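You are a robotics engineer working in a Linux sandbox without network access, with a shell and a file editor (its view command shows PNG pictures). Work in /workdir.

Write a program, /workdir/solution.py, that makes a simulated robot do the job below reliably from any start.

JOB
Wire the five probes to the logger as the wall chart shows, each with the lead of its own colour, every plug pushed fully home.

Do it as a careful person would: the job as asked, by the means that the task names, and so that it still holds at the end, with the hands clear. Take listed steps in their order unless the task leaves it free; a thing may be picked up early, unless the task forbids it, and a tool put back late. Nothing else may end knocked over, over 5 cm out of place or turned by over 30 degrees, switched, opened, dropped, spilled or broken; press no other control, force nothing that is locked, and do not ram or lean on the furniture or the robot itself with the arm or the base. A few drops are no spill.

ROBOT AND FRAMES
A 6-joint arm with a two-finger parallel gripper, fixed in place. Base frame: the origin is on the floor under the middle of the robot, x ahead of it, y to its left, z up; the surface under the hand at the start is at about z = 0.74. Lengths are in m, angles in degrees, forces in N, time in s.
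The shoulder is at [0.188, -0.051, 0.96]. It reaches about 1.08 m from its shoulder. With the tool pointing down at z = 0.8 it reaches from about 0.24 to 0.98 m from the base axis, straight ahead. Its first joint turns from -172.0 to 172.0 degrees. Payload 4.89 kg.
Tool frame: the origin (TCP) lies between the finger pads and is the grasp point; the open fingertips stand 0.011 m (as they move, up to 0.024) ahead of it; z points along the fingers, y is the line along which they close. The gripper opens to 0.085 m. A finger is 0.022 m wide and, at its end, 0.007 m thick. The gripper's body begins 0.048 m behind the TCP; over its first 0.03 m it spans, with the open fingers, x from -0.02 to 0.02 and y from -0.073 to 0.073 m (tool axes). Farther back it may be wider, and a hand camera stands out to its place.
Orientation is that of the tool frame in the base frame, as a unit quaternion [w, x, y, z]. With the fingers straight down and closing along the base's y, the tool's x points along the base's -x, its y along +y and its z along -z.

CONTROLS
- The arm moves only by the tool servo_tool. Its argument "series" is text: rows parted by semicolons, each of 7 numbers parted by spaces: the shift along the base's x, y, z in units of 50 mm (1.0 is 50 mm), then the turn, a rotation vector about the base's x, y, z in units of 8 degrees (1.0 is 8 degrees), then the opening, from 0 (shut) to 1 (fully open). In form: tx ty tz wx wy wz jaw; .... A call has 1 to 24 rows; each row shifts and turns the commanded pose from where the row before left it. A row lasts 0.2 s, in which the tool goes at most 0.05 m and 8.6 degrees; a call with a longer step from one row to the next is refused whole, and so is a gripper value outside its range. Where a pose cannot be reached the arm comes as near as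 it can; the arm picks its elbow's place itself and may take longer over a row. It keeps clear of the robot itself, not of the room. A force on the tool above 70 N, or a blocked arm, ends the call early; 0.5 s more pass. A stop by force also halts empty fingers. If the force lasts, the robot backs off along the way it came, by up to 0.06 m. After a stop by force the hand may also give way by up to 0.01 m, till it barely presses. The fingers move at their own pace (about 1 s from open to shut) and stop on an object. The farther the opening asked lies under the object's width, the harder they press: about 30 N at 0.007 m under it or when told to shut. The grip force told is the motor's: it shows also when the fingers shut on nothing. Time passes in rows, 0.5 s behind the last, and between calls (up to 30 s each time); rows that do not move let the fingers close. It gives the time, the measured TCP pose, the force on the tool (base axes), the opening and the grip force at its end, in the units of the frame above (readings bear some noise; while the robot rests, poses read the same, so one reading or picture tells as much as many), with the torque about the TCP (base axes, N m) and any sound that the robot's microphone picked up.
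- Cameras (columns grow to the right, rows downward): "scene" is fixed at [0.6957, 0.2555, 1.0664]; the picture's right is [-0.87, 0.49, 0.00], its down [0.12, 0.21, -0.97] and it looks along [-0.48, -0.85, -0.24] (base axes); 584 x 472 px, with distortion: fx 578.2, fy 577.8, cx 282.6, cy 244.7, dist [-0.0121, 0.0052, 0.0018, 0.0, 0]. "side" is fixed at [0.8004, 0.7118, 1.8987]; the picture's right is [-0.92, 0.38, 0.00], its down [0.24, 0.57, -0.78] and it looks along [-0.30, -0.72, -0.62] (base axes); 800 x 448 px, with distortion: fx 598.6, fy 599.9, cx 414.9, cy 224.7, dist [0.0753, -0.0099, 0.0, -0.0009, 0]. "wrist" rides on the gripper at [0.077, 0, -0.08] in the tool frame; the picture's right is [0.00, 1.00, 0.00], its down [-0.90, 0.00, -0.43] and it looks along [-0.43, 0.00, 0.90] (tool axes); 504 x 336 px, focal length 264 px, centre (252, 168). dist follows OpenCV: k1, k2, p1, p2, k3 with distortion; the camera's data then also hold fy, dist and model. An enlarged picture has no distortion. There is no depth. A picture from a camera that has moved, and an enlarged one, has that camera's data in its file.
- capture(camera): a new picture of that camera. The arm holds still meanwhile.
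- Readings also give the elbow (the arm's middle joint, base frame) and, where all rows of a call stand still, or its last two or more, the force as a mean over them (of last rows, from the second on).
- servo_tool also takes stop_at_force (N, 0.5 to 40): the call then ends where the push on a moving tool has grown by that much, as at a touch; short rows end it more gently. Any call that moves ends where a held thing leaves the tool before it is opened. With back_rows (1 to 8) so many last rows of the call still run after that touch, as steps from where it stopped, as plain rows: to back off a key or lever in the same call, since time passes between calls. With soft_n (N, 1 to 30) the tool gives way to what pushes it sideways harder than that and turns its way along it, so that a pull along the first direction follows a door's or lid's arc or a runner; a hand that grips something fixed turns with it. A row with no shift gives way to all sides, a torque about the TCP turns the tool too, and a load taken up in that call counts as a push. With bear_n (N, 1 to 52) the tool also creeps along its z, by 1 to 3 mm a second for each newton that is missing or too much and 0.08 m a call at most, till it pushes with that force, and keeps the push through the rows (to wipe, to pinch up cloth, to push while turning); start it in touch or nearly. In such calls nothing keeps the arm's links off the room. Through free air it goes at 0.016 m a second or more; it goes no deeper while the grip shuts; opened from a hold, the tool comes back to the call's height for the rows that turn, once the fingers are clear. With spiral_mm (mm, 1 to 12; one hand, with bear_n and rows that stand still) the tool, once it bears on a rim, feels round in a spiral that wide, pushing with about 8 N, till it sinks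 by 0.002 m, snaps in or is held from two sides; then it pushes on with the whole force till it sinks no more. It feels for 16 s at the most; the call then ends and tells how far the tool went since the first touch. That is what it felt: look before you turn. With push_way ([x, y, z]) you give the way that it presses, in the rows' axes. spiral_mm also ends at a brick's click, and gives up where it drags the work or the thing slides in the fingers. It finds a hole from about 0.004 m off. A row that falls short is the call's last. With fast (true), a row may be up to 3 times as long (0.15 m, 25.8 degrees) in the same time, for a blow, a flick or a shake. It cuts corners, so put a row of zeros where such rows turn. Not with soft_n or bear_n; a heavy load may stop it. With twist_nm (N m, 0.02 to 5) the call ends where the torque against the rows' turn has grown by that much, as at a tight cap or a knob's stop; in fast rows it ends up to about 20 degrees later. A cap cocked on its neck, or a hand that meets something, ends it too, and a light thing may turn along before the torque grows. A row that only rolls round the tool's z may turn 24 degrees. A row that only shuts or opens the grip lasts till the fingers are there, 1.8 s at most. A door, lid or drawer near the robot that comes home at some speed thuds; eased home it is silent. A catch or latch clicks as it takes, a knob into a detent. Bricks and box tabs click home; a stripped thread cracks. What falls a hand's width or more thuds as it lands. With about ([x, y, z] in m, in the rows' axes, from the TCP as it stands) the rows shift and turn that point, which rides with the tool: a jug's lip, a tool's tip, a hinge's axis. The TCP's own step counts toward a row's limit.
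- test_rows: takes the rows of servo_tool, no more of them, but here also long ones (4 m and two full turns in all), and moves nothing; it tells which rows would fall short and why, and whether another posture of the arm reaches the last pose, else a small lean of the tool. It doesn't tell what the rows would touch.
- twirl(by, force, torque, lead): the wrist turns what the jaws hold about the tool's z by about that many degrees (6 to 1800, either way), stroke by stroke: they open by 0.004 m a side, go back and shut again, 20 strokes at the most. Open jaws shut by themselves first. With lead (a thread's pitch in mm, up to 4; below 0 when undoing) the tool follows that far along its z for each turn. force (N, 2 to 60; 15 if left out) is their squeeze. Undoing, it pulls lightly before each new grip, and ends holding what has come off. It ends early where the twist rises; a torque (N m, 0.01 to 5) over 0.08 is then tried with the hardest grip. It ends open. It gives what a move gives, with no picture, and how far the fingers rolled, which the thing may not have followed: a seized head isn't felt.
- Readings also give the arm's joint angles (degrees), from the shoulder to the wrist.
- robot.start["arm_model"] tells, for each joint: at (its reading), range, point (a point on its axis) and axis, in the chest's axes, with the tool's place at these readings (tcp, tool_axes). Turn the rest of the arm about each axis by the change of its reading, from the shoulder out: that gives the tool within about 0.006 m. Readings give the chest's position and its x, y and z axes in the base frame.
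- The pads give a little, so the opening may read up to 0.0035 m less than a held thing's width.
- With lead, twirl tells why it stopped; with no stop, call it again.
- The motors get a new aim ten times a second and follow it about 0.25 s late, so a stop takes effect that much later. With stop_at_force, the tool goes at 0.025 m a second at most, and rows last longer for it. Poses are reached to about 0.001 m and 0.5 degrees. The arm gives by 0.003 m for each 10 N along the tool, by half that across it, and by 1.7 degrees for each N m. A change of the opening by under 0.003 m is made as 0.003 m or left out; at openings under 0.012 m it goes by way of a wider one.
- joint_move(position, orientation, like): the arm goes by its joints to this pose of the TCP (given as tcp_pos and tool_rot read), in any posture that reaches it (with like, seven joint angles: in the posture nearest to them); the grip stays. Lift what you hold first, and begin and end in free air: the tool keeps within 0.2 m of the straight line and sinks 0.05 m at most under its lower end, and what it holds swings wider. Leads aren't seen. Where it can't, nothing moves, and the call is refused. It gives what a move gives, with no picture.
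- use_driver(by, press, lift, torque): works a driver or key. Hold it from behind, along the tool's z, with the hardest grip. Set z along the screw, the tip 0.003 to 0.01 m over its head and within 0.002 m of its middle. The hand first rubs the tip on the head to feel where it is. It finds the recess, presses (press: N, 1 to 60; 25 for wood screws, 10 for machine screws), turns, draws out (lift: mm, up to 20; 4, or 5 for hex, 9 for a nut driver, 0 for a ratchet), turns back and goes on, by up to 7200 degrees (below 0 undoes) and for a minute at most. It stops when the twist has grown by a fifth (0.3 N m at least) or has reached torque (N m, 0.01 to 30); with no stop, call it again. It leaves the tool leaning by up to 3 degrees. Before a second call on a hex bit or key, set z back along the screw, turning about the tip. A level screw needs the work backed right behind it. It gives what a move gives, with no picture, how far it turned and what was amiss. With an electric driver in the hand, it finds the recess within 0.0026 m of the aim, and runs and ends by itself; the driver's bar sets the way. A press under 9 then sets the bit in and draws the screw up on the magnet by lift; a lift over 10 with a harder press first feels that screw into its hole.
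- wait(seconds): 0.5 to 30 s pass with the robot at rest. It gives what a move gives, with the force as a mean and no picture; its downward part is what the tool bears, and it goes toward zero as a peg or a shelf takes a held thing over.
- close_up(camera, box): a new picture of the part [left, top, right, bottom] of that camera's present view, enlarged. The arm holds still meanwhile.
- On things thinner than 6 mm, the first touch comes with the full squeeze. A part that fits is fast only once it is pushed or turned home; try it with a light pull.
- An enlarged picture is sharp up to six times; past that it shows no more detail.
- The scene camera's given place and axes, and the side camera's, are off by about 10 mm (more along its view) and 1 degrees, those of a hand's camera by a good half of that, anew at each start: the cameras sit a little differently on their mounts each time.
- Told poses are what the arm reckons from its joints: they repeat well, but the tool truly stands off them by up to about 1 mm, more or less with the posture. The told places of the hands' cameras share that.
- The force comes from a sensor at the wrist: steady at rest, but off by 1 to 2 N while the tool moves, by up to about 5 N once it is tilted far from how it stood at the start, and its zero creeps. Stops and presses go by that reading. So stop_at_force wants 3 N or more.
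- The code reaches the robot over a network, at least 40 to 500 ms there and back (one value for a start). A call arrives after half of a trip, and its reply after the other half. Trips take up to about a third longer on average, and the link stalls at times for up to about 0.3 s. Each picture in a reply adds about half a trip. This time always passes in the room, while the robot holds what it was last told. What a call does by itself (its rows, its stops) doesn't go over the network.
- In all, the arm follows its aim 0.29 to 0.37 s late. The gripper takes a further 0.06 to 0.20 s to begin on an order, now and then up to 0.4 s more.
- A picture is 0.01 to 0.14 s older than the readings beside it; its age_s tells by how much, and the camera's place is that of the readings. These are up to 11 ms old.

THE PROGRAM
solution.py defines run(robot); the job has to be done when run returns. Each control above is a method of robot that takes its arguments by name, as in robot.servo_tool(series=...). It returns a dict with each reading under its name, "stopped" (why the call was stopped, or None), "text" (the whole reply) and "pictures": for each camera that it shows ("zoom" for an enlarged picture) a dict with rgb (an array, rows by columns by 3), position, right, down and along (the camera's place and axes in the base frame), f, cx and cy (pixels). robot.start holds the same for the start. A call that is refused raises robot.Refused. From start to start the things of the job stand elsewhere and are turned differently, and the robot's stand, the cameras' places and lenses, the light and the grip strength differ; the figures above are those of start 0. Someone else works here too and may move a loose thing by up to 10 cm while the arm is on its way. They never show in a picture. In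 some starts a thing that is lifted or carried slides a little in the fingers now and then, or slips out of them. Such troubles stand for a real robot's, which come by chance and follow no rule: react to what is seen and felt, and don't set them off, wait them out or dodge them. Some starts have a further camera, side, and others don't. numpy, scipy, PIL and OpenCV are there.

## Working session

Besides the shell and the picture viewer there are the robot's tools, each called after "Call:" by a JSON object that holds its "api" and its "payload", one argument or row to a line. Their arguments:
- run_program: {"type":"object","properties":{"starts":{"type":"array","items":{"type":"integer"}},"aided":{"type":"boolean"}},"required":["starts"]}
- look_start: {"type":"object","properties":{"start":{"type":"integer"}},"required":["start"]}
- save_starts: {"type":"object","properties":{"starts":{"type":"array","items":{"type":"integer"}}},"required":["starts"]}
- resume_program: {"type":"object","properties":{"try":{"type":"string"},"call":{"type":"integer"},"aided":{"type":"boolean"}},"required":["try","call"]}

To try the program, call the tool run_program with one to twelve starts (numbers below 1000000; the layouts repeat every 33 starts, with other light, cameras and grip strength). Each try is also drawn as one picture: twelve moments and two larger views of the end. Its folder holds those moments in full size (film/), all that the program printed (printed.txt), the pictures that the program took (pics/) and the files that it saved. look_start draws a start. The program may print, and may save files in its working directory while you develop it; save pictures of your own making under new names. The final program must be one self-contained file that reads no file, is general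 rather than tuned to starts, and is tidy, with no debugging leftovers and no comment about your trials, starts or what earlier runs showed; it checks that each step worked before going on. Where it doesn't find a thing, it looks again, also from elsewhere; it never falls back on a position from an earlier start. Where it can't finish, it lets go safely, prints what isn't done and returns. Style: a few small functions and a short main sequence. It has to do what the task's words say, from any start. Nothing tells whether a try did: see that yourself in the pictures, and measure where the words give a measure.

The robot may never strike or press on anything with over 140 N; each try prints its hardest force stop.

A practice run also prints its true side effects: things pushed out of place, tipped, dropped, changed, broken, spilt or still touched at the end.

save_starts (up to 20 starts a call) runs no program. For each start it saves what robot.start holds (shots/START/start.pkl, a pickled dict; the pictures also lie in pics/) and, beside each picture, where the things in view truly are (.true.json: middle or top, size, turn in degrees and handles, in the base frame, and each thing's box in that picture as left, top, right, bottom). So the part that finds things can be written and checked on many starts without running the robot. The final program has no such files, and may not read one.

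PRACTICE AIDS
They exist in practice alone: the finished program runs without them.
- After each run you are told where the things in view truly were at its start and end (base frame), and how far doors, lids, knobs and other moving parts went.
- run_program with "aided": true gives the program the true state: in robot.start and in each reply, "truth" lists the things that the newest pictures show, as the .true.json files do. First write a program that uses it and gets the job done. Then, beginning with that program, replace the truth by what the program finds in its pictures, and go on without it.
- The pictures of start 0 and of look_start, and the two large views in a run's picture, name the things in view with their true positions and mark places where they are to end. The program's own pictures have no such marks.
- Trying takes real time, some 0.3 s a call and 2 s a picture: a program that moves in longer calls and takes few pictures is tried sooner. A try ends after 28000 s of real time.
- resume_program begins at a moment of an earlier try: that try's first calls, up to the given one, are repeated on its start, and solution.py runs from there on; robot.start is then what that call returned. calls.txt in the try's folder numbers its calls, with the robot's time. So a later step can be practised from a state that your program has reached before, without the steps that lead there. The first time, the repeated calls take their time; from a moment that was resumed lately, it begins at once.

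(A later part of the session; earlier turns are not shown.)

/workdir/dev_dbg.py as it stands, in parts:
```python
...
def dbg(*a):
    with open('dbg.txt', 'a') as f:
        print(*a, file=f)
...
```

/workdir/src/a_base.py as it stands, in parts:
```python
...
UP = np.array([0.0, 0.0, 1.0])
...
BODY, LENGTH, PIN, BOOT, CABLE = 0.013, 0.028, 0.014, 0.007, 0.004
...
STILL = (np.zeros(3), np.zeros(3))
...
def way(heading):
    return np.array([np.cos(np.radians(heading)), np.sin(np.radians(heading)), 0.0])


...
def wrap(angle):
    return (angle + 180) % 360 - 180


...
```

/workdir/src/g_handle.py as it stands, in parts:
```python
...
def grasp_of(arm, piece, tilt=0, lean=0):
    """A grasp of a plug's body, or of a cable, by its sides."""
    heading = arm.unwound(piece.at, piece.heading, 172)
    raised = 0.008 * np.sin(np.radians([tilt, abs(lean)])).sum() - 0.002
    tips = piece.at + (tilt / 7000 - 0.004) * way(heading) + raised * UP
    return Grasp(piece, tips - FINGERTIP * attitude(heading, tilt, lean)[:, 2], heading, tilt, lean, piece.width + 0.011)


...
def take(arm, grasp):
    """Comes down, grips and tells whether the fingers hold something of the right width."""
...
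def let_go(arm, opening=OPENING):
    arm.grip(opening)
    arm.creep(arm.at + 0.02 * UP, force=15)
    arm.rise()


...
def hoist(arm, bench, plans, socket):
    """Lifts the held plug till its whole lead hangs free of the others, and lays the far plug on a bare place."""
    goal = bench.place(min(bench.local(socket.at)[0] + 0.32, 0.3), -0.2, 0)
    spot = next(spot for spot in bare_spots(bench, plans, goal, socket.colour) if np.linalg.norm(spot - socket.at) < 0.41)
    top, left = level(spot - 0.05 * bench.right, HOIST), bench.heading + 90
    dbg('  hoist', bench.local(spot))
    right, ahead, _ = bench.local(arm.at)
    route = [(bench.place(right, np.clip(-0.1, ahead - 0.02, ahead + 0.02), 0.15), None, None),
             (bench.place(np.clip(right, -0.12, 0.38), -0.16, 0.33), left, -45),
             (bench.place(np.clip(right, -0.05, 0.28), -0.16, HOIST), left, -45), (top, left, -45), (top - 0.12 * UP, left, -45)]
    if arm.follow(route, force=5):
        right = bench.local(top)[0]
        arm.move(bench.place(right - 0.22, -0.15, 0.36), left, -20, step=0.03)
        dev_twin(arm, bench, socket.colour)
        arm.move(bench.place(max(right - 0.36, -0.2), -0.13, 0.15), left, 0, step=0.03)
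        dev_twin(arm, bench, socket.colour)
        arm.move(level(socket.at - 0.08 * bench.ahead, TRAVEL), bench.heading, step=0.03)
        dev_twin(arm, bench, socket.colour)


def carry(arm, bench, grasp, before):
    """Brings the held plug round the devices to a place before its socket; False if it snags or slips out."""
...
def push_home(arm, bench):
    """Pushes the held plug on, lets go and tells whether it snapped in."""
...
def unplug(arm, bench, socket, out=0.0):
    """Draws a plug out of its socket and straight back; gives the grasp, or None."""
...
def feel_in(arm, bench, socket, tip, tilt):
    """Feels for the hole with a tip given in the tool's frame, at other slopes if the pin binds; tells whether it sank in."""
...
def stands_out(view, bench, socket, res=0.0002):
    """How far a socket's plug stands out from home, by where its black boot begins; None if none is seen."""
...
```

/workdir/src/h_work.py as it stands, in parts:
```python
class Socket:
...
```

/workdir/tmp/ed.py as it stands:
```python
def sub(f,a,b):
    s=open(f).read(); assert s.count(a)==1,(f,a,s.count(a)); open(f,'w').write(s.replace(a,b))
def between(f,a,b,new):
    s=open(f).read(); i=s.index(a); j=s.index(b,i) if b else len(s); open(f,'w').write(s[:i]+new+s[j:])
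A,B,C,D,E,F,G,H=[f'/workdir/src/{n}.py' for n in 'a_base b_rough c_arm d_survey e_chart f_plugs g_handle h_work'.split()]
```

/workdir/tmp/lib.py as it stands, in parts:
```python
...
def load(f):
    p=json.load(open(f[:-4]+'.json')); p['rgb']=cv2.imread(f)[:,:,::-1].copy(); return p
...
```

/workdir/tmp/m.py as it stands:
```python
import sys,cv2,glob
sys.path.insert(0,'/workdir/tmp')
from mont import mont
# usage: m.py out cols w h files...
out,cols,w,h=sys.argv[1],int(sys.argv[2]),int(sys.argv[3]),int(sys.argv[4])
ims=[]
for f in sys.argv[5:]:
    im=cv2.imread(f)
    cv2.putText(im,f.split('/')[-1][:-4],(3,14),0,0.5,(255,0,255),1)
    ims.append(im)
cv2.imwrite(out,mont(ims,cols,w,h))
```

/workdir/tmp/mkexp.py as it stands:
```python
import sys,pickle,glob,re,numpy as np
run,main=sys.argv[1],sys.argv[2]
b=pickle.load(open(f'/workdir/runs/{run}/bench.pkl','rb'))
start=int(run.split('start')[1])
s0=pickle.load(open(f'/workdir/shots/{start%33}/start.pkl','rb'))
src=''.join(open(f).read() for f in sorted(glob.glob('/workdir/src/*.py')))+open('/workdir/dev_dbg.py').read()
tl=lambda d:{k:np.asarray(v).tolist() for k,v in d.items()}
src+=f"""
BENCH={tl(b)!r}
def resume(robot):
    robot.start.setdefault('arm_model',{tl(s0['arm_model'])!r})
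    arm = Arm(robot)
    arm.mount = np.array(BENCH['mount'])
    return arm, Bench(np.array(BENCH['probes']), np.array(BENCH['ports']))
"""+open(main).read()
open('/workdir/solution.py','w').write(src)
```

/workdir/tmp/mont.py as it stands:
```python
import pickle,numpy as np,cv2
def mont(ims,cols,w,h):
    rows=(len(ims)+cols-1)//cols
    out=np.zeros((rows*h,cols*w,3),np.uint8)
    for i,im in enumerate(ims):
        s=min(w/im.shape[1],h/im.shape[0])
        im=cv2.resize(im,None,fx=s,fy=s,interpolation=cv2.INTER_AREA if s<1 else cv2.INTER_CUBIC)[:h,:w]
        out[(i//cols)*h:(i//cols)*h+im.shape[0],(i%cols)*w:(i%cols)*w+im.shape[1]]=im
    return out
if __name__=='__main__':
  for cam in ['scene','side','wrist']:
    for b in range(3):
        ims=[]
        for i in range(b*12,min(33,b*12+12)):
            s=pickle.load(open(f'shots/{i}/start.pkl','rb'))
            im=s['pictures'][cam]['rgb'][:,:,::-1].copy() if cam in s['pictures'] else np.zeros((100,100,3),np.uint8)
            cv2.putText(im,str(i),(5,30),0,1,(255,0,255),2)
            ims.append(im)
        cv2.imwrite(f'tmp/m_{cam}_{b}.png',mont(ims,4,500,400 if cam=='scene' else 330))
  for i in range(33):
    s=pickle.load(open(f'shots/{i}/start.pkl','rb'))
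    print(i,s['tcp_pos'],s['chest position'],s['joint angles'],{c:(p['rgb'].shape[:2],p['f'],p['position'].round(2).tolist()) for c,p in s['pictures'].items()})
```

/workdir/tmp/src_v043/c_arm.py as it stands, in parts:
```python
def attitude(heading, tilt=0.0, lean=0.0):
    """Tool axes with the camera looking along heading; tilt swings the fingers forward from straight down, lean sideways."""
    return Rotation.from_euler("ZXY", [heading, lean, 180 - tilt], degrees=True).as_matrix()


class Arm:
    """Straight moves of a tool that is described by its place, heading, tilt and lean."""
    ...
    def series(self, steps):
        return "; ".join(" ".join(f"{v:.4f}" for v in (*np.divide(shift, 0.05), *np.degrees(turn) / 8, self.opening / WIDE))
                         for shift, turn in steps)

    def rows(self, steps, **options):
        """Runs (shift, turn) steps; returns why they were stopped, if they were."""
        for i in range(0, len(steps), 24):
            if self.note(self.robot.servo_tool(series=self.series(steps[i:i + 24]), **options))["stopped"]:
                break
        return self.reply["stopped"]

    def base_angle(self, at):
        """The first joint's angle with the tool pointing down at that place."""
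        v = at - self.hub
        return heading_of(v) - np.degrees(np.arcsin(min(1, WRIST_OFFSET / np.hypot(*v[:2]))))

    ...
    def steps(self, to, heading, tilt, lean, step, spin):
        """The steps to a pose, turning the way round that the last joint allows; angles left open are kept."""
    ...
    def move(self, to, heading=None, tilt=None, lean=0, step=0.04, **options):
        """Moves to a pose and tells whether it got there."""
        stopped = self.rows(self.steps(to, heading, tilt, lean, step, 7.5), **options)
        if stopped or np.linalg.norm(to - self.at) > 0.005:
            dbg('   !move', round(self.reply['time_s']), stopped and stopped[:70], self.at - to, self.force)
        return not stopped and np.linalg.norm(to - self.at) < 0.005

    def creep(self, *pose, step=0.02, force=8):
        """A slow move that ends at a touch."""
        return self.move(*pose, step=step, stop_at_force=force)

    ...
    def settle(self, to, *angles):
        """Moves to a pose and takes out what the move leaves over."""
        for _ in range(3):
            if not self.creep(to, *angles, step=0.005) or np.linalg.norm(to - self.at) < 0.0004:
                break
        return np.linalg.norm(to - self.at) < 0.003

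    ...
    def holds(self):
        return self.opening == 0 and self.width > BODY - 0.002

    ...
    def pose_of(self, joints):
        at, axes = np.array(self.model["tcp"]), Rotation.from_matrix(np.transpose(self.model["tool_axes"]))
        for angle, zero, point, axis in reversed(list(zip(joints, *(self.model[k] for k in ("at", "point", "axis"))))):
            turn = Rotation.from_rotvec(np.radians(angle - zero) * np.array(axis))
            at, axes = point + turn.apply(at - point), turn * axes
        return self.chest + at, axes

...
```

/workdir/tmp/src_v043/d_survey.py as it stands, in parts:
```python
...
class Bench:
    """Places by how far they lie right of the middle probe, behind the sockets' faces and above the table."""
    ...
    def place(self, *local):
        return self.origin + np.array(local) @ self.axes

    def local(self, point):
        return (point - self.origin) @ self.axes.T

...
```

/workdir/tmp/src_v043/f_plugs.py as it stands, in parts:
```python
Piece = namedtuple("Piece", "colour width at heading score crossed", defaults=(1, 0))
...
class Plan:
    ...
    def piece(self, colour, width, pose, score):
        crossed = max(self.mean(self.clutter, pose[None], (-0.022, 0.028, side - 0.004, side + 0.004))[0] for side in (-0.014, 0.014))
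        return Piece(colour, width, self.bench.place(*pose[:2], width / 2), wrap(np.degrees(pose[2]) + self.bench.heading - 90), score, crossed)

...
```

```bash
cd /workdir && cat > tmp/main_jam.py <<'EOF'
def run(robot):
    arm, bench = resume(robot)
    arm.opening = 0.0
    p0 = arm.at.copy()
    def tell(tag, pic=False):
        r = robot.close_up(camera='wrist', box=[168, 150, 336, 294]) if pic else arm.reply
        ps = [t for t in r.get('truth', []) if 'plug' in t['name']]
        t = min(ps, key=lambda t: np.linalg.norm(t['centre'] - arm.at)) if ps else None
        print(tag, (bench.axes @ (arm.at - p0) * 1000).round(1), (bench.axes @ arm.force).round(1), (bench.axes @ arm.reply['moment']).round(2), round(arm.tilt, 1), arm.reply.get('heard'), t and ((bench.local(np.array(t['centre'])) * 1000).round(1), t.get('tilt')))
    tell('start', True)
    for k in range(16):
        arm.rows([(0.0015 * bench.ahead, np.zeros(3))] + [STILL] * 2)
        tell(k, k % 4 == 3)
        if -arm.force @ bench.ahead > 38: break
    tell('end', True)
EOF
python3 tmp/mkexp.py 049_start112 tmp/main_jam.py
```

```text
(no output)
```

Call:
{"api": "resume_program", "payload": {
  "try": "runs/049_start112",
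  "call": 287,
  "aided": true
}}

```text
start 112: the program ran to its end; ended at 597 s after 13 calls; force stops 0; side effects: yellow lead b is still touched; picture: runs/052_start112/film.png
truly, at the start (base frame, m): red lead middle [0.174, -0.614, 0.746]; red plug middle [0.055, -0.731, 0.747], turned 41.0 degrees; red plug middle [0.064, -0.669, 0.747], turned 35.0 degrees; yellow lead middle [0.167, -0.61, 0.744]; yellow plug middle [0.202, -0.445, 0.746], turned 49.0 degrees; yellow plug middle [0.227, -0.506, 0.747], turned -106.0 degrees; blue lead middle [0.53, -0.407, 0.743]; blue plug middle [0.383, -0.325, 0.746], turned 141.0 degrees; blue plug middle [0.443, -0.331, 0.746], turned 110.0 degrees; green lead middle [0.108, -0.674, 0.744]; green plug middle [-0.06, -0.671, 0.746], turned -142.0 degrees; green plug middle [-0.006, -0.637, 0.746], turned -81.0 degrees; white lead middle [0.284, -0.536, 0.743]; white plug middle [0.353, -0.389, 0.746], turned 174.0 degrees; white plug middle [0.367, -0.439, 0.746], turned 47.0 degrees; clipboard middle [-0.141, -1.018, 0.749], turned -131.0 degrees
truly, at the end (base frame, m): red lead middle [0.313, -0.538, 0.758]; red plug middle [0.243, -0.723, 0.774], turned 33.0 degrees; red plug middle [0.481, -0.485, 0.801], turned -135.0 degrees; yellow lead middle [0.264, -0.592, 0.766]; yellow plug middle [0.448, -0.518, 0.801], turned -94.0 degrees; yellow plug middle [0.172, -0.782, 0.779], turned 131.0 degrees; blue lead middle [0.53, -0.407, 0.743]; blue plug middle [0.383, -0.325, 0.746], turned 141.0 degrees; blue plug middle [0.443, -0.331, 0.746], turned 110.0 degrees; green lead middle [0.107, -0.551, 0.743]; green plug middle [-0.024, -0.651, 0.746], turned 36.0 degrees; green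 plug middle [0.006, -0.618, 0.746], turned -157.0 degrees; white lead middle [0.187, -0.597, 0.762]; white plug middle [0.351, -0.615, 0.801], turned 26.0 degrees; white plug middle [0.211, -0.755, 0.774], turned 57.0 degrees; clipboard middle [-0.141, -1.018, 0.749], turned -131.0 degrees
start [0. 0. 0.] [ 1.  -3.1 -0.6] [ 0.09 -0.01 -0.06] -0.6 None (array([335.5, -21.7,  38. ]), 80)
0 [0.  0.1 0.1] [ 0.8 -7.   0.2] [ 0.05  0.01 -0.04] -0.9 None (array([335.5, -21.7,  38. ]), 79)
1 [0.1 0.2 0.2] [ -2.1 -11.5   1.4] [-0.01  0.03  0.  ] -1.2 None (array([335.5, -21.7,  38. ]), 79)
2 [0.1 0.3 0.3] [ -2.3 -14.7   1.5] [-0.08  0.07  0.03] -1.3 None (array([335.5, -21.7,  38. ]), 79)
3 [0.1 0.6 0.4] [ -1.9 -19.5   2.3] [-0.21  0.07  0.02] -1.6 None (array([336.2, -21. ,  39. ]), 79)
4 [0.1 0.5 0.2] [ -1.6 -22.5   2.7] [-0.23  0.05  0.02] -1.7 None (array([336.2, -21. ,  39. ]), 79)
5 [0.2 0.6 0.3] [ -3.8 -29.3   5.9] [-0.33  0.13  0.07] -2.0 None (array([336.2, -21. ,  39. ]), 78)
6 [0.2 0.8 0.4] [ -4.3 -32.1   6.2] [-0.44  0.1   0.06] -2.2 None (array([336.2, -21. ,  39. ]), 78)
7 [0.2 0.9 0.5] [ -4.5 -37.6   6.4] [-0.59  0.11  0.06] -2.5 None (array([336.2, -21. ,  39. ]), 78)
8 [0.4 1.5 0.6] [ -6.3 -41.1   6.8] [-0.61  0.17  0.08] -2.7 None (array([336.2, -21. ,  39. ]), 78)
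end [0.4 1.5 0.6] [ -6.3 -41.1   6.8] [-0.61  0.17  0.08] -2.7 None (array([336.2, -21. ,  39. ]), 78)
```

```bash
cd /workdir && python3 tmp/m.py tmp/a.png 3 500 430 $(ls runs/052_start112/pics/*zoom.png)
```

```text
(no output)
```

View /workdir/tmp/a.png

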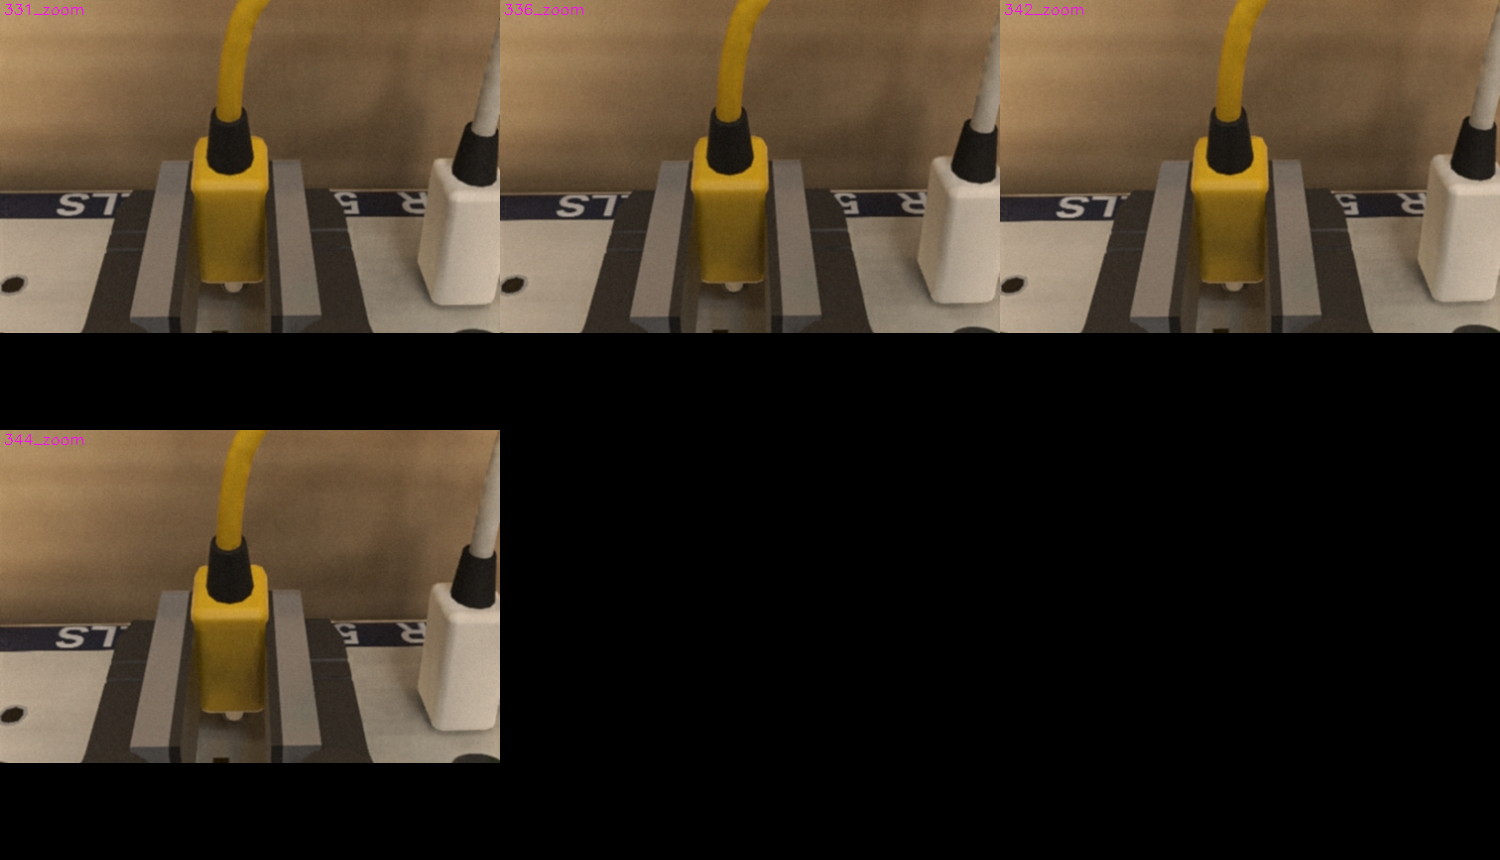

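```bash
cd /workdir && grep -h spiral runs/0[2-4]*/dbg.txt | grep -c snap; python3 - <<'EOF'
exec(open('tmp/ed.py').read())
between(G,'def push_home(','def unplug(','''def push(arm, bench):
    """Pushes the held plug on, takes the load off again and tells whether it snapped in."""
    arm.creep(arm.at + 0.026 * bench.ahead, step=0.0015, force=40)
    snapped = "snap" in arm.reply.get("heard", "")
    dbg('  push', snapped, round(bench.local(arm.at)[1] * 1000, 1), bench.axes @ arm.force, round(arm.tilt, 1))
    for _ in range(6):
        if arm.force @ bench.ahead < -6:
            arm.move(arm.at - 0.003 * bench.ahead)
    return snapped


def reseat(arm, bench, socket, out):
    """Grips a plug in its socket by the boot and pushes on its shoulders; False if there is none."""
    boot = Piece(socket.colour, BOOT, socket.at - (LENGTH + max(out, 0) + 0.009) * bench.ahead, bench.heading)
    if not take(arm, grasp_of(arm, boot)):
        return False
    push(arm, bench)
    let_go(arm)
    return True


''')
between(G,'def feel_in(','def stands_out(','''def feel_in(arm, bench, socket, tip, tilt):
    """Feels for the hole with a tip given in the tool's frame and pushes, at other slopes if the pin binds; False if it stays out."""
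    def tip_offset():
        return bench.axes @ (arm.at + arm.axes @ tip - socket.at)

    for slope in (2, 9, -4, 15):
        arm.settle(socket.at - 0.004 * bench.ahead - attitude(bench.heading, tilt + slope) @ tip, bench.heading, tilt + slope)
        arm.rows([STILL] * 3, bear_n=12, spiral_mm=6, push_way=bench.ahead.tolist())
        dbg('  spiral', slope, tip_offset() * 1000, (arm.reply['stopped'] or '')[17:60], arm.reply.get('heard'))
        _, depth, high = tip_offset()
        if depth > 0.008 and arm.holds():
            socket.filled = push(arm, bench)
            if not socket.filled: dbg('  depth', tip_offset() * 1000)
            if socket.filled or tip_offset()[1] > PIN:
                return True
        arm.creep(arm.at - (max(depth, 0) + 0.008) * bench.ahead, step=0.005, force=20)
        if depth < 0.002 or not arm.holds():
            break
        tip = tip - arm.axes.T @ (high * UP)
    arm.creep(arm.at - 0.02 * bench.ahead)
    return False


def insert(arm, bench, grasp, socket):
    """Carries the held plug to its socket, pushes it in and lets go; False if it never got into the hole."""
    pin = grasp.piece.at + (LENGTH / 2 + PIN) * way(grasp.heading) + max(arm.width - BODY, 0) / 2 * UP
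    tip = attitude(*grasp.angles).T @ (pin - grasp.at)
    before = socket.at - 0.008 * bench.ahead - attitude(bench.heading, grasp.tilt) @ tip
    if not (carry(arm, bench, grasp, before) and feel_in(arm, bench, socket, tip, grasp.tilt)):
        return False
    let_go(arm)
    socket.filled = socket.filled or reseat(arm, bench, socket, 0.005)
    return True


''')
EOF
cat > tmp/main_jam.py <<'EOF'
def run(robot):
    arm, bench = resume(robot)
    arm.opening = 0.0
    at = min([*bench.probes, *bench.ports], key=lambda p: np.linalg.norm(p - arm.at))
    socket = Socket('x', 'x', at)
    tilt = round(arm.tilt / 10) * 10
    grasp = grasp_of(arm, Piece('x', BODY, at, bench.heading), tilt)
    pin = grasp.piece.at + (LENGTH / 2 + PIN) * way(grasp.heading) + max(arm.width - BODY, 0) / 2 * UP
    tip = attitude(*grasp.angles).T @ (pin - grasp.at)
    print(feel_in(arm, bench, socket, tip, tilt), socket.filled)
    let_go(arm)
    print(open('dbg.txt').read())
EOF
python3 tmp/mkexp.py 049_start112 tmp/main_jam.py
awk '$2>=318 && $2<=338' runs/043_start48/calls.txt | tr '\n' ';'; echo;  awk '$2>=742 && $2<=760' runs/042_start43/calls.txt | tr '\n' ';'; echo; awk '$2>=1115 && $2<=1134' runs/043_start57/calls.txt | tr '\n' ';'; echo; awk '$2>=840 && $2<=860' runs/043_start51/calls.txt | tr '\n' ';'
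```

```text
0
153 319.6 s servo_tool;154 321.3 s servo_tool;155 324.0 s servo_tool;156 325.1 s servo_tool;157 326.3 s servo_tool;158 327.4 s servo_tool;159 332.6 s servo_tool;160 335.5 s servo_tool;161 337.1 s servo_tool;
370 742.3 s servo_tool;371 745.6 s servo_tool;372 746.6 s servo_tool;373 747.5 s servo_tool;374 748.4 s servo_tool;375 755.1 s servo_tool;376 758.0 s servo_tool;377 759.7 s servo_tool;
517 1115.9 s servo_tool;518 1117.3 s servo_tool;519 1120.7 s servo_tool;520 1121.7 s servo_tool;521 1122.7 s servo_tool;522 1123.7 s servo_tool;523 1129.0 s servo_tool;524 1131.9 s servo_tool;525 1133.4 s servo_tool;
464 841.8 s servo_tool;465 843.3 s servo_tool;466 845.9 s servo_tool;467 846.9 s servo_tool;468 847.8 s servo_tool;469 848.8 s servo_tool;470 855.0 s servo_tool;471 858.4 s servo_tool;472 859.7 s servo_tool;
```

Call:
{"api": "resume_program", "payload": {
  "try": "runs/049_start112",
  "call": 285
}}

```text
start 112: the program ran to its end; ended at 606 s after 14 calls; force stops 0; side effects: none; picture: runs/053_start112/film.png
truly, at the start (base frame, m): red lead middle [0.174, -0.614, 0.746]; red plug middle [0.055, -0.731, 0.747], turned 41.0 degrees; red plug middle [0.064, -0.669, 0.747], turned 35.0 degrees; yellow lead middle [0.167, -0.61, 0.744]; yellow plug middle [0.202, -0.445, 0.746], turned 49.0 degrees; yellow plug middle [0.227, -0.506, 0.747], turned -106.0 degrees; blue lead middle [0.53, -0.407, 0.743]; blue plug middle [0.383, -0.325, 0.746], turned 141.0 degrees; blue plug middle [0.443, -0.331, 0.746], turned 110.0 degrees; green lead middle [0.108, -0.674, 0.744]; green plug middle [-0.06, -0.671, 0.746], turned -142.0 degrees; green plug middle [-0.006, -0.637, 0.746], turned -81.0 degrees; white lead middle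 [0.284, -0.536, 0.743]; white plug middle [0.353, -0.389, 0.746], turned 174.0 degrees; white plug middle [0.367, -0.439, 0.746], turned 47.0 degrees; clipboard middle [-0.141, -1.018, 0.749], turned -131.0 degrees
truly, at the end (base frame, m): red lead middle [0.313, -0.538, 0.758]; red plug middle [0.243, -0.723, 0.774], turned 32.0 degrees; red plug middle [0.481, -0.485, 0.801], turned -135.0 degrees; yellow lead middle [0.264, -0.593, 0.763]; yellow plug middle [0.448, -0.518, 0.801], turned -122.0 degrees; yellow plug middle [0.178, -0.788, 0.774], turned 91.0 degrees; blue lead middle [0.53, -0.407, 0.743]; blue plug middle [0.383, -0.325, 0.746], turned 141.0 degrees; blue plug middle [0.443, -0.331, 0.746], turned 110.0 degrees; green lead middle [0.107, -0.551, 0.743]; green plug middle [-0.024, -0.651, 0.746], turned 36.0 degrees; green plug middle [0.006, -0.618, 0.746], turned -157.0 degrees; white lead middle [0.187, -0.598, 0.761]; white plug middle [0.351, -0.615, 0.801], turned 24.0 degrees; white plug middle [0.211, -0.755, 0.774], turned 58.0 degrees; clipboard middle [-0.141, -1.018, 0.749], turned -131.0 degrees
True True
  spiral 2 [0.1466 9.1483 2.6636]  it sank and bears again, or is held from t None
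   !move 590 stopped in row 12: the force on the tool changed by as much as was ask [-0.0172  0.0166  0.0004] [-3.1  1.   1.4]
  push False -21.0 [ 1.4796 -2.9019  1.4   ] -2.1
  depth [ 0.3895 10.571   2.066 ]
  spiral 9 [ 0.5041 14.9624  0.8362]  it sank and bears again, or is held from t None
   !move 602 stopped in row 15: the force on the tool changed by as much as was ask [-0.0142  0.014  -0.0004] [-3.   3.8  2. ]
  push True -14.2 [-0.5745 -4.8073  2.    ] 5.6
```

```bash
cd /workdir && python3 tmp/mkexp.py 043_start48 tmp/main_jam.py
```

```text
(no output)
```

Call:
{"api": "resume_program", "payload": {
  "try": "runs/043_start48",
  "call": 155
}}

```text
start 48: the program ran to its end; ended at 362 s after 14 calls; force stops 0; side effects: none; picture: runs/054_start48/film.png
truly, at the start (base frame, m): red lead middle [0.241, -0.736, 0.744]; red plug middle [0.099, -0.822, 0.746], turned 46.0 degrees; red plug middle [0.125, -0.768, 0.746], turned -145.0 degrees; yellow lead middle [0.072, -0.577, 0.743]; yellow plug middle [0.196, -0.465, 0.746], turned 14.0 degrees; yellow plug middle [0.183, -0.524, 0.746], turned 55.0 degrees; blue lead middle [0.558, -0.443, 0.743]; blue plug middle [0.45, -0.315, 0.746], turned 125.0 degrees; blue plug middle [0.509, -0.33, 0.746], turned 97.0 degrees; green lead middle [0.062, -0.935, 0.743]; green plug middle [-0.085, -0.857, 0.746], turned 163.0 degrees; green plug middle [-0.026, -0.849, 0.746], turned 128.0 degrees; white lead middle [0.304, -0.603, 0.743]; white plug middle [0.35, -0.443, 0.746], turned 83.0 degrees; white plug middle [0.37, -0.5, 0.746], turned 53.0 degrees
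truly, at the end (base frame, m): red lead middle [0.325, -0.56, 0.756]; red plug middle [0.516, -0.52, 0.801], turned 57.0 degrees; red plug middle [0.279, -0.758, 0.774], turned -100.0 degrees; yellow lead middle [0.072, -0.577, 0.743]; yellow plug middle [0.196, -0.465, 0.746], turned -90.0 degrees; yellow plug middle [0.183, -0.524, 0.746], turned 119.0 degrees; blue lead middle [0.558, -0.443, 0.743]; blue plug middle [0.45, -0.315, 0.746], turned 125.0 degrees; blue plug middle [0.509, -0.33, 0.746], turned 97.0 degrees; green lead middle [0.062, -0.935, 0.743]; green plug middle [-0.085, -0.857, 0.746], turned 163.0 degrees; green plug middle [-0.026, -0.849, 0.746], turned 128.0 degrees; white lead middle [0.248, -0.554, 0.75]; white plug middle [0.386, -0.651, 0.801], turned 4.0 degrees; white plug middle [0.117, -0.675, 0.746], turned -159.0 degrees
True True
  spiral 2 [-0.227  10.6542  0.4483]  it sank and bears again, or is held from t None
   !move 339 stopped in row 11: the force on the tool changed by as much as was ask [-0.0174  0.0169 -0.0003] [-2.1  1.  -0.5]
  push False -19.8 [ 0.7743 -2.1933 -0.5   ] -0.5
  depth [ 0.1162 12.0007 -0.4816]
  spiral 9 [ 0.0581  9.8797 -0.1672]  it sank and bears again, or is held from t None
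   !move 358 stopped in row 15: the force on the tool changed by as much as was ask [-0.0131  0.0134  0.0011] [-3.8  2.6  2.2]
  push True -16.9 [ 0.8412 -4.5268  2.2   ] 3.6
```

```bash
cd /workdir && python3 tmp/mkexp.py 043_start57 tmp/main_jam.py
```

```text
(no output)
```

Call:
{"api": "resume_program", "payload": {
  "try": "runs/043_start57",
  "call": 189
}}

```text
start 57: the program ran to its end; ended at 448 s after 12 calls; force stops 0; side effects: none; picture: runs/055_start57/film.png
truly, at the start (base frame, m): red lead middle [0.302, -0.601, 0.743]; red plug middle [0.189, -0.725, 0.746], turned -141.0 degrees; red plug middle [0.208, -0.668, 0.746], turned -155.0 degrees; yellow lead middle [0.08, -0.478, 0.742]; yellow plug middle [0.21, -0.373, 0.746], turned -30.0 degrees; yellow plug middle [0.193, -0.431, 0.746], turned -45.0 degrees; blue lead middle [0.575, -0.273, 0.744]; blue plug middle [0.432, -0.186, 0.746], turned -41.0 degrees; blue plug middle [0.493, -0.185, 0.746], turned 138.0 degrees; green lead middle [0.178, -0.805, 0.743]; green plug middle [0.056, -0.723, 0.746], turned -170.0 degrees; green plug middle [0.11, -0.697, 0.746], turned 136.0 degrees; white lead middle [0.355, -0.354, 0.743]; white plug middle [0.466, -0.229, 0.746], turned -163.0 degrees; white plug middle [0.459, -0.289, 0.746], turned 30.0 degrees
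truly, at the end (base frame, m): red lead middle [0.377, -0.478, 0.768]; red plug middle [0.314, -0.652, 0.774], turned -157.0 degrees; red plug middle [0.552, -0.414, 0.801], turned -136.0 degrees; yellow lead middle [0.08, -0.478, 0.742]; yellow plug middle [0.21, -0.373, 0.746], turned 23.0 degrees; yellow plug middle [0.193, -0.431, 0.746], turned -45.0 degrees; blue lead middle [0.576, -0.272, 0.744]; blue plug middle [0.432, -0.186, 0.746], turned 163.0 degrees; blue plug middle [0.493, -0.185, 0.746], turned 138.0 degrees; green lead middle [0.277, -0.411, 0.743]; green plug middle [0.453, -0.413, 0.749], turned 140.0 degrees; green plug middle [0.15, -0.556, 0.746], turned 26.0 degrees; white lead middle [0.305, -0.543, 0.763]; white plug middle [0.281, -0.685, 0.774], turned -135.0 degrees; white plug middle [0.421, -0.544, 0.801], turned 72.0 degrees
True True
  spiral 2 [0.1525 9.6741 1.2882]  it sank and bears again, or is held from t None
   !move 428 stopped in row 11: the force on the tool changed by as much as was ask [-0.0174  0.0172 -0.0003] [-1.8  2.3  2.4]
  push False -22.0 [-0.3619 -2.8981  2.4   ] -1.5
  depth [ 0.1145 10.4485 -0.0514]
  spiral 9 [-0.0199 12.677  -0.5251]  it sank and bears again, or is held from t None
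   !move 444 stopped in row 15: the force on the tool changed by as much as was ask [-0.0143  0.0139  0.    ] [-1.6  3.7  1.6]
  push True -16.0 [-1.4957 -3.7434  1.6   ] 2.5
```

```bash
cd /workdir && python3 tmp/mkexp.py 043_start51 tmp/main_jam.py
```

```text
(no output)
```

Call:
{"api": "resume_program", "payload": {
  "try": "runs/043_start51",
  "call": 466
}}

```text
start 51: the program ran to its end; ended at 877 s after 14 calls; force stops 0; side effects: none; picture: runs/056_start51/film.png
truly, at the start (base frame, m): red lead middle [0.211, -0.575, 0.743]; red plug middle [0.085, -0.684, 0.746], turned -150.0 degrees; red plug middle [0.118, -0.633, 0.746], turned -179.0 degrees; yellow lead middle [0.04, -0.469, 0.743]; yellow plug middle [0.202, -0.428, 0.746], turned 6.0 degrees; yellow plug middle [0.163, -0.474, 0.746], turned 28.0 degrees; blue lead middle [0.538, -0.197, 0.743]; blue plug middle [0.372, -0.177, 0.746], turned -166.0 degrees; blue plug middle [0.425, -0.148, 0.746], turned -174.0 degrees; green lead middle [0.006, -0.687, 0.743]; green plug middle [-0.125, -0.59, 0.746], turned 155.0 degrees; green plug middle [-0.065, -0.582, 0.746], turned 126.0 degrees; white lead middle [0.224, -0.374, 0.744]; white plug middle [0.328, -0.244, 0.746], turned 107.0 degrees; white plug middle [0.321, -0.304, 0.746], turned 101.0 degrees
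truly, at the end (base frame, m): red lead middle [0.276, -0.452, 0.767]; red plug middle [0.208, -0.617, 0.774], turned -144.0 degrees; red plug middle [0.445, -0.379, 0.801], turned 41.0 degrees; yellow lead middle [0.24, -0.405, 0.758]; yellow plug middle [0.055, -0.507, 0.746], turned 91.0 degrees; yellow plug middle [0.413, -0.411, 0.801], turned -178.0 degrees; blue lead middle [0.226, -0.462, 0.763]; blue plug middle [0.24, -0.584, 0.774], turned 64.0 degrees; blue plug middle [0.38, -0.444, 0.801], turned -145.0 degrees; green lead middle [0.164, -0.515, 0.757]; green plug middle [0.348, -0.477, 0.801], turned 40.0 degrees; green plug middle [0.11, -0.714, 0.774], turned 42.0 degrees; white lead middle [0.205, -0.494, 0.762]; white plug middle [0.175, -0.649, 0.774], turned -157.0 degrees; white plug middle [0.315, -0.509, 0.801], turned 53.0 degrees
True True
  spiral 2 [-0.3558  8.782   2.8107]  it sank and bears again, or is held from t None
   !move 858 stopped in row 13: the force on the tool changed by as much as was ask [-0.0161  0.0164 -0.0014] [-0.3  2.  -0.3]
  push False -20.3 [-1.2024 -1.6261 -0.3   ] -1.7
  depth [-0.5021 11.0628  0.3018]
  spiral 9 [-0.615  13.4375 -1.5487]  it sank and bears again, or is held from t None
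   !move 873 stopped in row 14: the force on the tool changed by as much as was ask [-0.0143  0.0138 -0.0003] [-1.9  1.9 -0.5]
  push True -14.0 [-0.0005 -2.687  -0.5   ] 1.8
```

```bash
cd /workdir && sed -i 's/for slope in (2, 9, -4, 15)/for slope in (3, 10, -4, 16)/' src/g_handle.py; awk '$2>=655 && $2<=685' runs/049_start65/calls.txt | tr '\n' ';'; cat > tmp/main_h.py <<'EOF'
def run(robot):
    arm, bench = resume(robot)
    arm.opening = 0.0
    left = bench.heading + 90
    print(arm.joints, bench.local(arm.at), wrap(arm.heading - bench.heading), arm.tilt)
    def test(*pose):
        t = robot.test_rows(series=arm.series(arm.steps(*pose, 0, 0.04, 7.5)[:24]))['text']
        print(bench.local(pose[0]), pose[1:], t[:420].replace('\n', ' '))
    test(bench.place(0.38, -0.16, 0.33), left, -45)
    test(bench.place(0.38, -0.16, 0.33), left, 0)
    test(bench.place(0.38, -0.16, 0.33), None, None)
    test(bench.place(0.42, -0.16, 0.33), left, -20)
    test(bench.place(0.38, -0.10, 0.33), left, -45)
    print(arm.creep(bench.place(0.38, -0.16, 0.33), left, -45, force=5), arm.reply['text'])
EOF
python3 tmp/mkexp.py 049_start65 tmp/main_h.py
```

```text
276 655.1 s servo_tool;277 656.6 s servo_tool;278 658.2 s servo_tool;279 664.1 s servo_tool;280 668.6 s servo_tool;281 670.1 s servo_tool;282 671.4 s servo_tool;283 673.3 s servo_tool;
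```

Call:
{"api": "resume_program", "payload": {
  "try": "runs/049_start65",
  "call": 279
}}

```text
start 65: the program ran to its end; ended at 672 s after 7 calls; force stops 0; side effects: green lead a is still touched; picture: runs/057_start65/film.png
truly, at the start (base frame, m): red lead middle [0.139, -0.694, 0.743]; red plug middle [-0.004, -0.78, 0.746], turned -170.0 degrees; red plug middle [0.02, -0.725, 0.746], turned -146.0 degrees; yellow lead middle [0.01, -0.65, 0.743]; yellow plug middle [0.138, -0.544, 0.746], turned 13.0 degrees; yellow plug middle [0.123, -0.602, 0.746], turned 53.0 degrees; blue lead middle [0.568, -0.473, 0.743]; blue plug middle [0.483, -0.342, 0.746], turned 66.0 degrees; blue plug middle [0.529, -0.381, 0.746], turned 16.0 degrees; green lead middle [0.018, -0.911, 0.743]; green plug middle [-0.129, -0.831, 0.746], turned 162.0 degrees; green plug middle [-0.069, -0.824, 0.746], turned 127.0 degrees; white lead middle [0.311, -0.563, 0.743]; white plug middle [0.39, -0.431, 0.746], turned 122.0 degrees; white plug middle [0.41, -0.487, 0.746], turned 101.0 degrees
truly, at the end (base frame, m): red lead middle [0.27, -0.586, 0.775]; red plug middle [0.208, -0.758, 0.774], turned -163.0 degrees; red plug middle [0.445, -0.52, 0.801], turned -135.0 degrees; yellow lead middle [0.217, -0.618, 0.764]; yellow plug middle [0.413, -0.553, 0.801], turned 48.0 degrees; yellow plug middle [0.143, -0.823, 0.774], turned 44.0 degrees; blue lead middle [0.568, -0.473, 0.743]; blue plug middle [0.483, -0.342, 0.746], turned 66.0 degrees; blue plug middle [0.529, -0.381, 0.746], turned 16.0 degrees; green lead middle [0.031, -0.824, 0.833]; green plug middle [-0.063, -0.805, 0.936], turned 69.0 degrees; green plug middle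 [-0.082, -0.803, 0.746], turned -100.0 degrees; white lead middle [0.164, -0.622, 0.756]; white plug middle [0.315, -0.651, 0.801], turned 45.0 degrees; white plug middle [0.175, -0.791, 0.774], turned 21.0 degrees; clipboard middle [-0.177, -1.054, 0.749], turned -131.0 degrees
[-110.4, 59.1, 0.0, 37.7, 96.7, 90.2, 105.7] [ 0.53   -0.1768  0.1491] -171.20782420647663 0.2533492153517045
[ 0.38 -0.16  0.33] (45.098635467110455, -45) would fall short: row 14, 15, 16, 17, 18, 19, 21 (row 14: joint 3 at its end (1 is at the shoulder); short by 0.006 m and 7.0 degrees; another posture of the arm reaches the last pose)
[ 0.38 -0.16  0.33] (45.098635467110455, 0) every row is in reach
[ 0.38 -0.16  0.33] (None, None) every row is in reach
[ 0.42 -0.16  0.33] (45.098635467110455, -20) every row is in reach
[ 0.38 -0.1   0.33] (45.098635467110455, -45) would fall short: row 12, 13, 14, 15, 16, 17, 18, 19, 20, 21, 23 (row 12: joint 3 at its end (1 is at the shoulder); short by 0.004 m and 4.0 degrees; no clear posture reaches the last pose from here; it does with the tool turned by [-19.0, 17.0, 15.0] degrees about the base axes)
False time_s: 671.5
tcp_pos: [-0.0663, -0.8061, 0.958]
tool_rot: [-0.083, 0.834, 0.535, 0.11]
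wrist_force: [0.8, -1.6, 0.3]
moment: [0.18, 0.11, 0.04]
grip_width: 0.0132
gripper_force: 32.0
joint angles: [-108.5, 70.0, 0.0, 3.2, 57.3, 89.5, 6.0]
elbow: [-0.0601, -0.3811, 1.1049]
out of reach, approached as far as the arm can: row 2 (row 2: joint 3 at its end (1 is at the shoulder); short by 0.006 m and 7.0 degrees)
joints allow a turn about the tool's z of: [170.0, -180.0]
chest position: [0.0, -0.0003, 0.96]
chest axes: [[1.0, 0.0, 0.0], [0.0, 1.0, 0.0], [0.0, 0.0, 1.0]]
```

```bash
cd /workdir && cat > tmp/reach.py <<'EOF'
import sys,pickle,glob,numpy as np
sys.path.insert(0,'/workdir')
exec(''.join(open(f).read() for f in sorted(glob.glob('/workdir/src/*.py')))+open('/workdir/dev_dbg.py').read())
s0=pickle.load(open('/workdir/shots/0/start.pkl','rb'))
class R: start=s0
arm=Arm(R)
def ik(at,axes,q0):
    def err(x):
        p,a=arm.pose_of([x[0],x[1],0,x[2],x[3],x[4],x[5]])
        return np.append(p-at,0.2*(a.inv()*Rotation.from_matrix(axes)).as_rotvec())
    f=least_squares(err,q0,bounds=([-180,-180,3,-360,-360,-400],[180,180,170,360,360,400]))
    return f.x,np.linalg.norm(f.fun)
seen=set()
for f in sorted(glob.glob('/workdir/runs/04[1239]_*/bench.pkl')):
    b=pickle.load(open(f,'rb')); bench=Bench(b['probes'],b['ports'])
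    key=tuple((bench.origin[:2]/0.02).round())
    if key in seen: continue
    seen.add(key); left=bench.heading+90; out=[]
    for (t,n,z,tilt) in eval(sys.argv[1]):
        at=bench.place(t,n,z)
        x,e=ik(at,attitude(left,tilt),[arm.base_angle(at),40,60,60,90,0])
        out.append(f'{x[2]:5.0f}'+('!' if e>0.001 else ' '))
    print(f.split('/')[3][4:].ljust(10),bench.origin[:2].round(2),*out)
EOF
python3 tmp/reach.py "[(.38,-.16,.33,-45),(.38,-.16,.33,-20),(.38,-.16,.33,0),(.33,-.16,.455,-32),(.33,-.16,.455,-22),(.28,-.16,.58,-45),(.28,-.16,.58,-30),(.25,-.2,.58,-45),(.25,-.2,.46,-45),(-.12,-.16,.33,-45),(-.05,-.16,.58,-45)]"
```

```text
start1007  [ 0.35 -0.49]   108     93     77     92     84     87     74     93    110    119     88 
start38    [ 0.39 -0.59]    89     72     53     73     64     69     55     78     95    109     78 
start39    [ 0.49 -0.49]   104     91     78     87     80     79     67     85    103     98     68 
start68    [ 0.53 -0.52]    96     83     70     79     72     71     59     78     96     91     60 
start34    [ 0.46 -0.59]    88     72     55     71     63     65     51     74     92     99     68 
start36    [ 0.57 -0.49]   100     87     76     82     76     72     61     78     96     86     54 
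start41    [ 0.39 -0.52]   102     87     71     86     78     81     68     87    105    113     82 
start43    [ 0.42 -0.49]   107     93     78     90     83     84     72     90    107    109     79 
start47    [ 0.49 -0.56]    92     78     62     75     68     68     55     76     94     95     64 
start49    [ 0.46 -0.45]   111     97     84     93     87     85     74     91    109    105     74 
start51    [ 0.39 -0.45]   113     98     84     96     89     90     78     95    113    115     84 
start52    [ 0.49 -0.42]   114    101     90     96     90     86     76     92    110    100     70 
start58    [ 0.42 -0.42]   118    104     91    100     93     92     81     97    115    110     80 
start70    [ 0.35 -0.56]    96     80     62     80     72     77     63     84    101    116     84 
start79    [ 0.42 -0.56]    95     80     63     79     71     73     60     81     98    106     76 
start59    [ 0.46 -0.52]   100     86     71     83     76     77     64     84    101    103     72 
```

```bash
cd /workdir && python3 - <<'EOF'
exec(open('tmp/ed.py').read())
sub(G,"-0.16, 0.33), left, -45),","-0.16, 0.33), left, -45 if right < 0.38 else 0),")
EOF
for r in 049_start54 049_start59; do head -3 runs/$r/dbg.txt | cut -c1-200; head -12 runs/$r/calls.txt | tr '\n' ';'; echo; done; for f in runs/04[1239]*/dbg.txt; do sed '/^SCAN/,$d' $f | sed "s|^|$f |" | cut -c1-150; done; python3 - <<'EOF'
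import pickle,glob
for k in (21,26):
    s=pickle.load(open(f'/workdir/shots/{k}/start.pkl','rb')); print(k,s['tcp_pos'],s['tool_rot'],s['joint angles'])
EOF
```

```text
   !move 2 None [-0.5083 -0.4093 -0.0632] [ 0.4 -0.4  0.3]
   !move 5 None [-0.4907 -0.3901 -0.0613] [ 0.7 -0.8 -0.1]
SCAN 45 ['r(0.365 -0.099 -70 s0.81)', 'r(0.395 -0.046 -69 s0.80)', 'y(0.085 -0.070 105 s0.73 c0.02)', 'y(0.116 -0.019 107 s0.65 c0.12)', 'b(-0.134 -0.255 168 s0.78)', 'b(-0.163 -0.202 168 s0.76)', 'g(
1 1.4 s servo_tool;2 2.4 s servo_tool;3 2.7 s capture;4 3.9 s servo_tool;5 5.0 s servo_tool;6 5.3 s capture;7 6.5 s servo_tool;8 10.8 s servo_tool;9 11.0 s capture;10 12.9 s servo_tool;11 13.2 s close_up;12 15.2 s servo_tool;
   !move 2 None [-0.0419  0.0431 -0.0005] [-0.4 -0.1  0.1]
SCAN 40 ['r(0.370 -0.130 -70 s0.68)', 'r(0.400 -0.077 -70 s0.69)', 'y(0.106 -0.202 130 s0.81)', 'y(0.120 -0.143 124 s0.74)', 'b(-0.219 -0.179 -155 s0.80)', 'b(-0.163 -0.202 -153 s0.74)', 'g(0.500 -0.0
PICK y(0.106 -0.202 130 s0.81) 0 
1 2.0 s servo_tool;2 6.5 s servo_tool;3 6.7 s capture;4 8.7 s servo_tool;5 8.9 s close_up;6 11.0 s servo_tool;7 11.2 s close_up;8 13.3 s servo_tool;9 13.6 s close_up;10 15.6 s servo_tool;11 15.9 s close_up;12 18.7 s servo_tool;
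runs/041_start1007/dbg.txt    !move 97 None [0.0226 0.0166 0.0004] [ 1.6  0.5 -0.2]
runs/041_start1007/dbg.txt    !move 98 None [0.0135 0.0745 0.0255] [ 1.6  0.6 -0.3]
runs/042_start42/dbg.txt    !move 14 None [ 0.0218  0.0159 -0.    ] [-0.8 -0.9  0. ]
runs/042_start42/dbg.txt    !move 15 None [0.0116 0.0777 0.0259] [-0.6 -1.1  0.2]
runs/043_start48/dbg.txt    !move 2 None [-0.0484  0.045  -0.0017] [-0.5  0.3 -0.7]
runs/049_start54/dbg.txt    !move 2 None [-0.5083 -0.4093 -0.0632] [ 0.4 -0.4  0.3]
runs/049_start54/dbg.txt    !move 5 None [-0.4907 -0.3901 -0.0613] [ 0.7 -0.8 -0.1]
runs/049_start59/dbg.txt    !move 2 None [-0.0419  0.0431 -0.0005] [-0.4 -0.1  0.1]
21 [0.186, -0.3893, 1.0099] [0.0, 0.0, 1.0, -0.001] [-91.2, -11.6, 0.0, 120.1, 108.6, 90.0, -91.2]
26 [0.0965, -0.5101, 1.0596] [0.002, 0.0, 1.0, -0.001] [-101.2, 1.4, 0.0, 100.9, 102.3, 89.8, -101.1]
```

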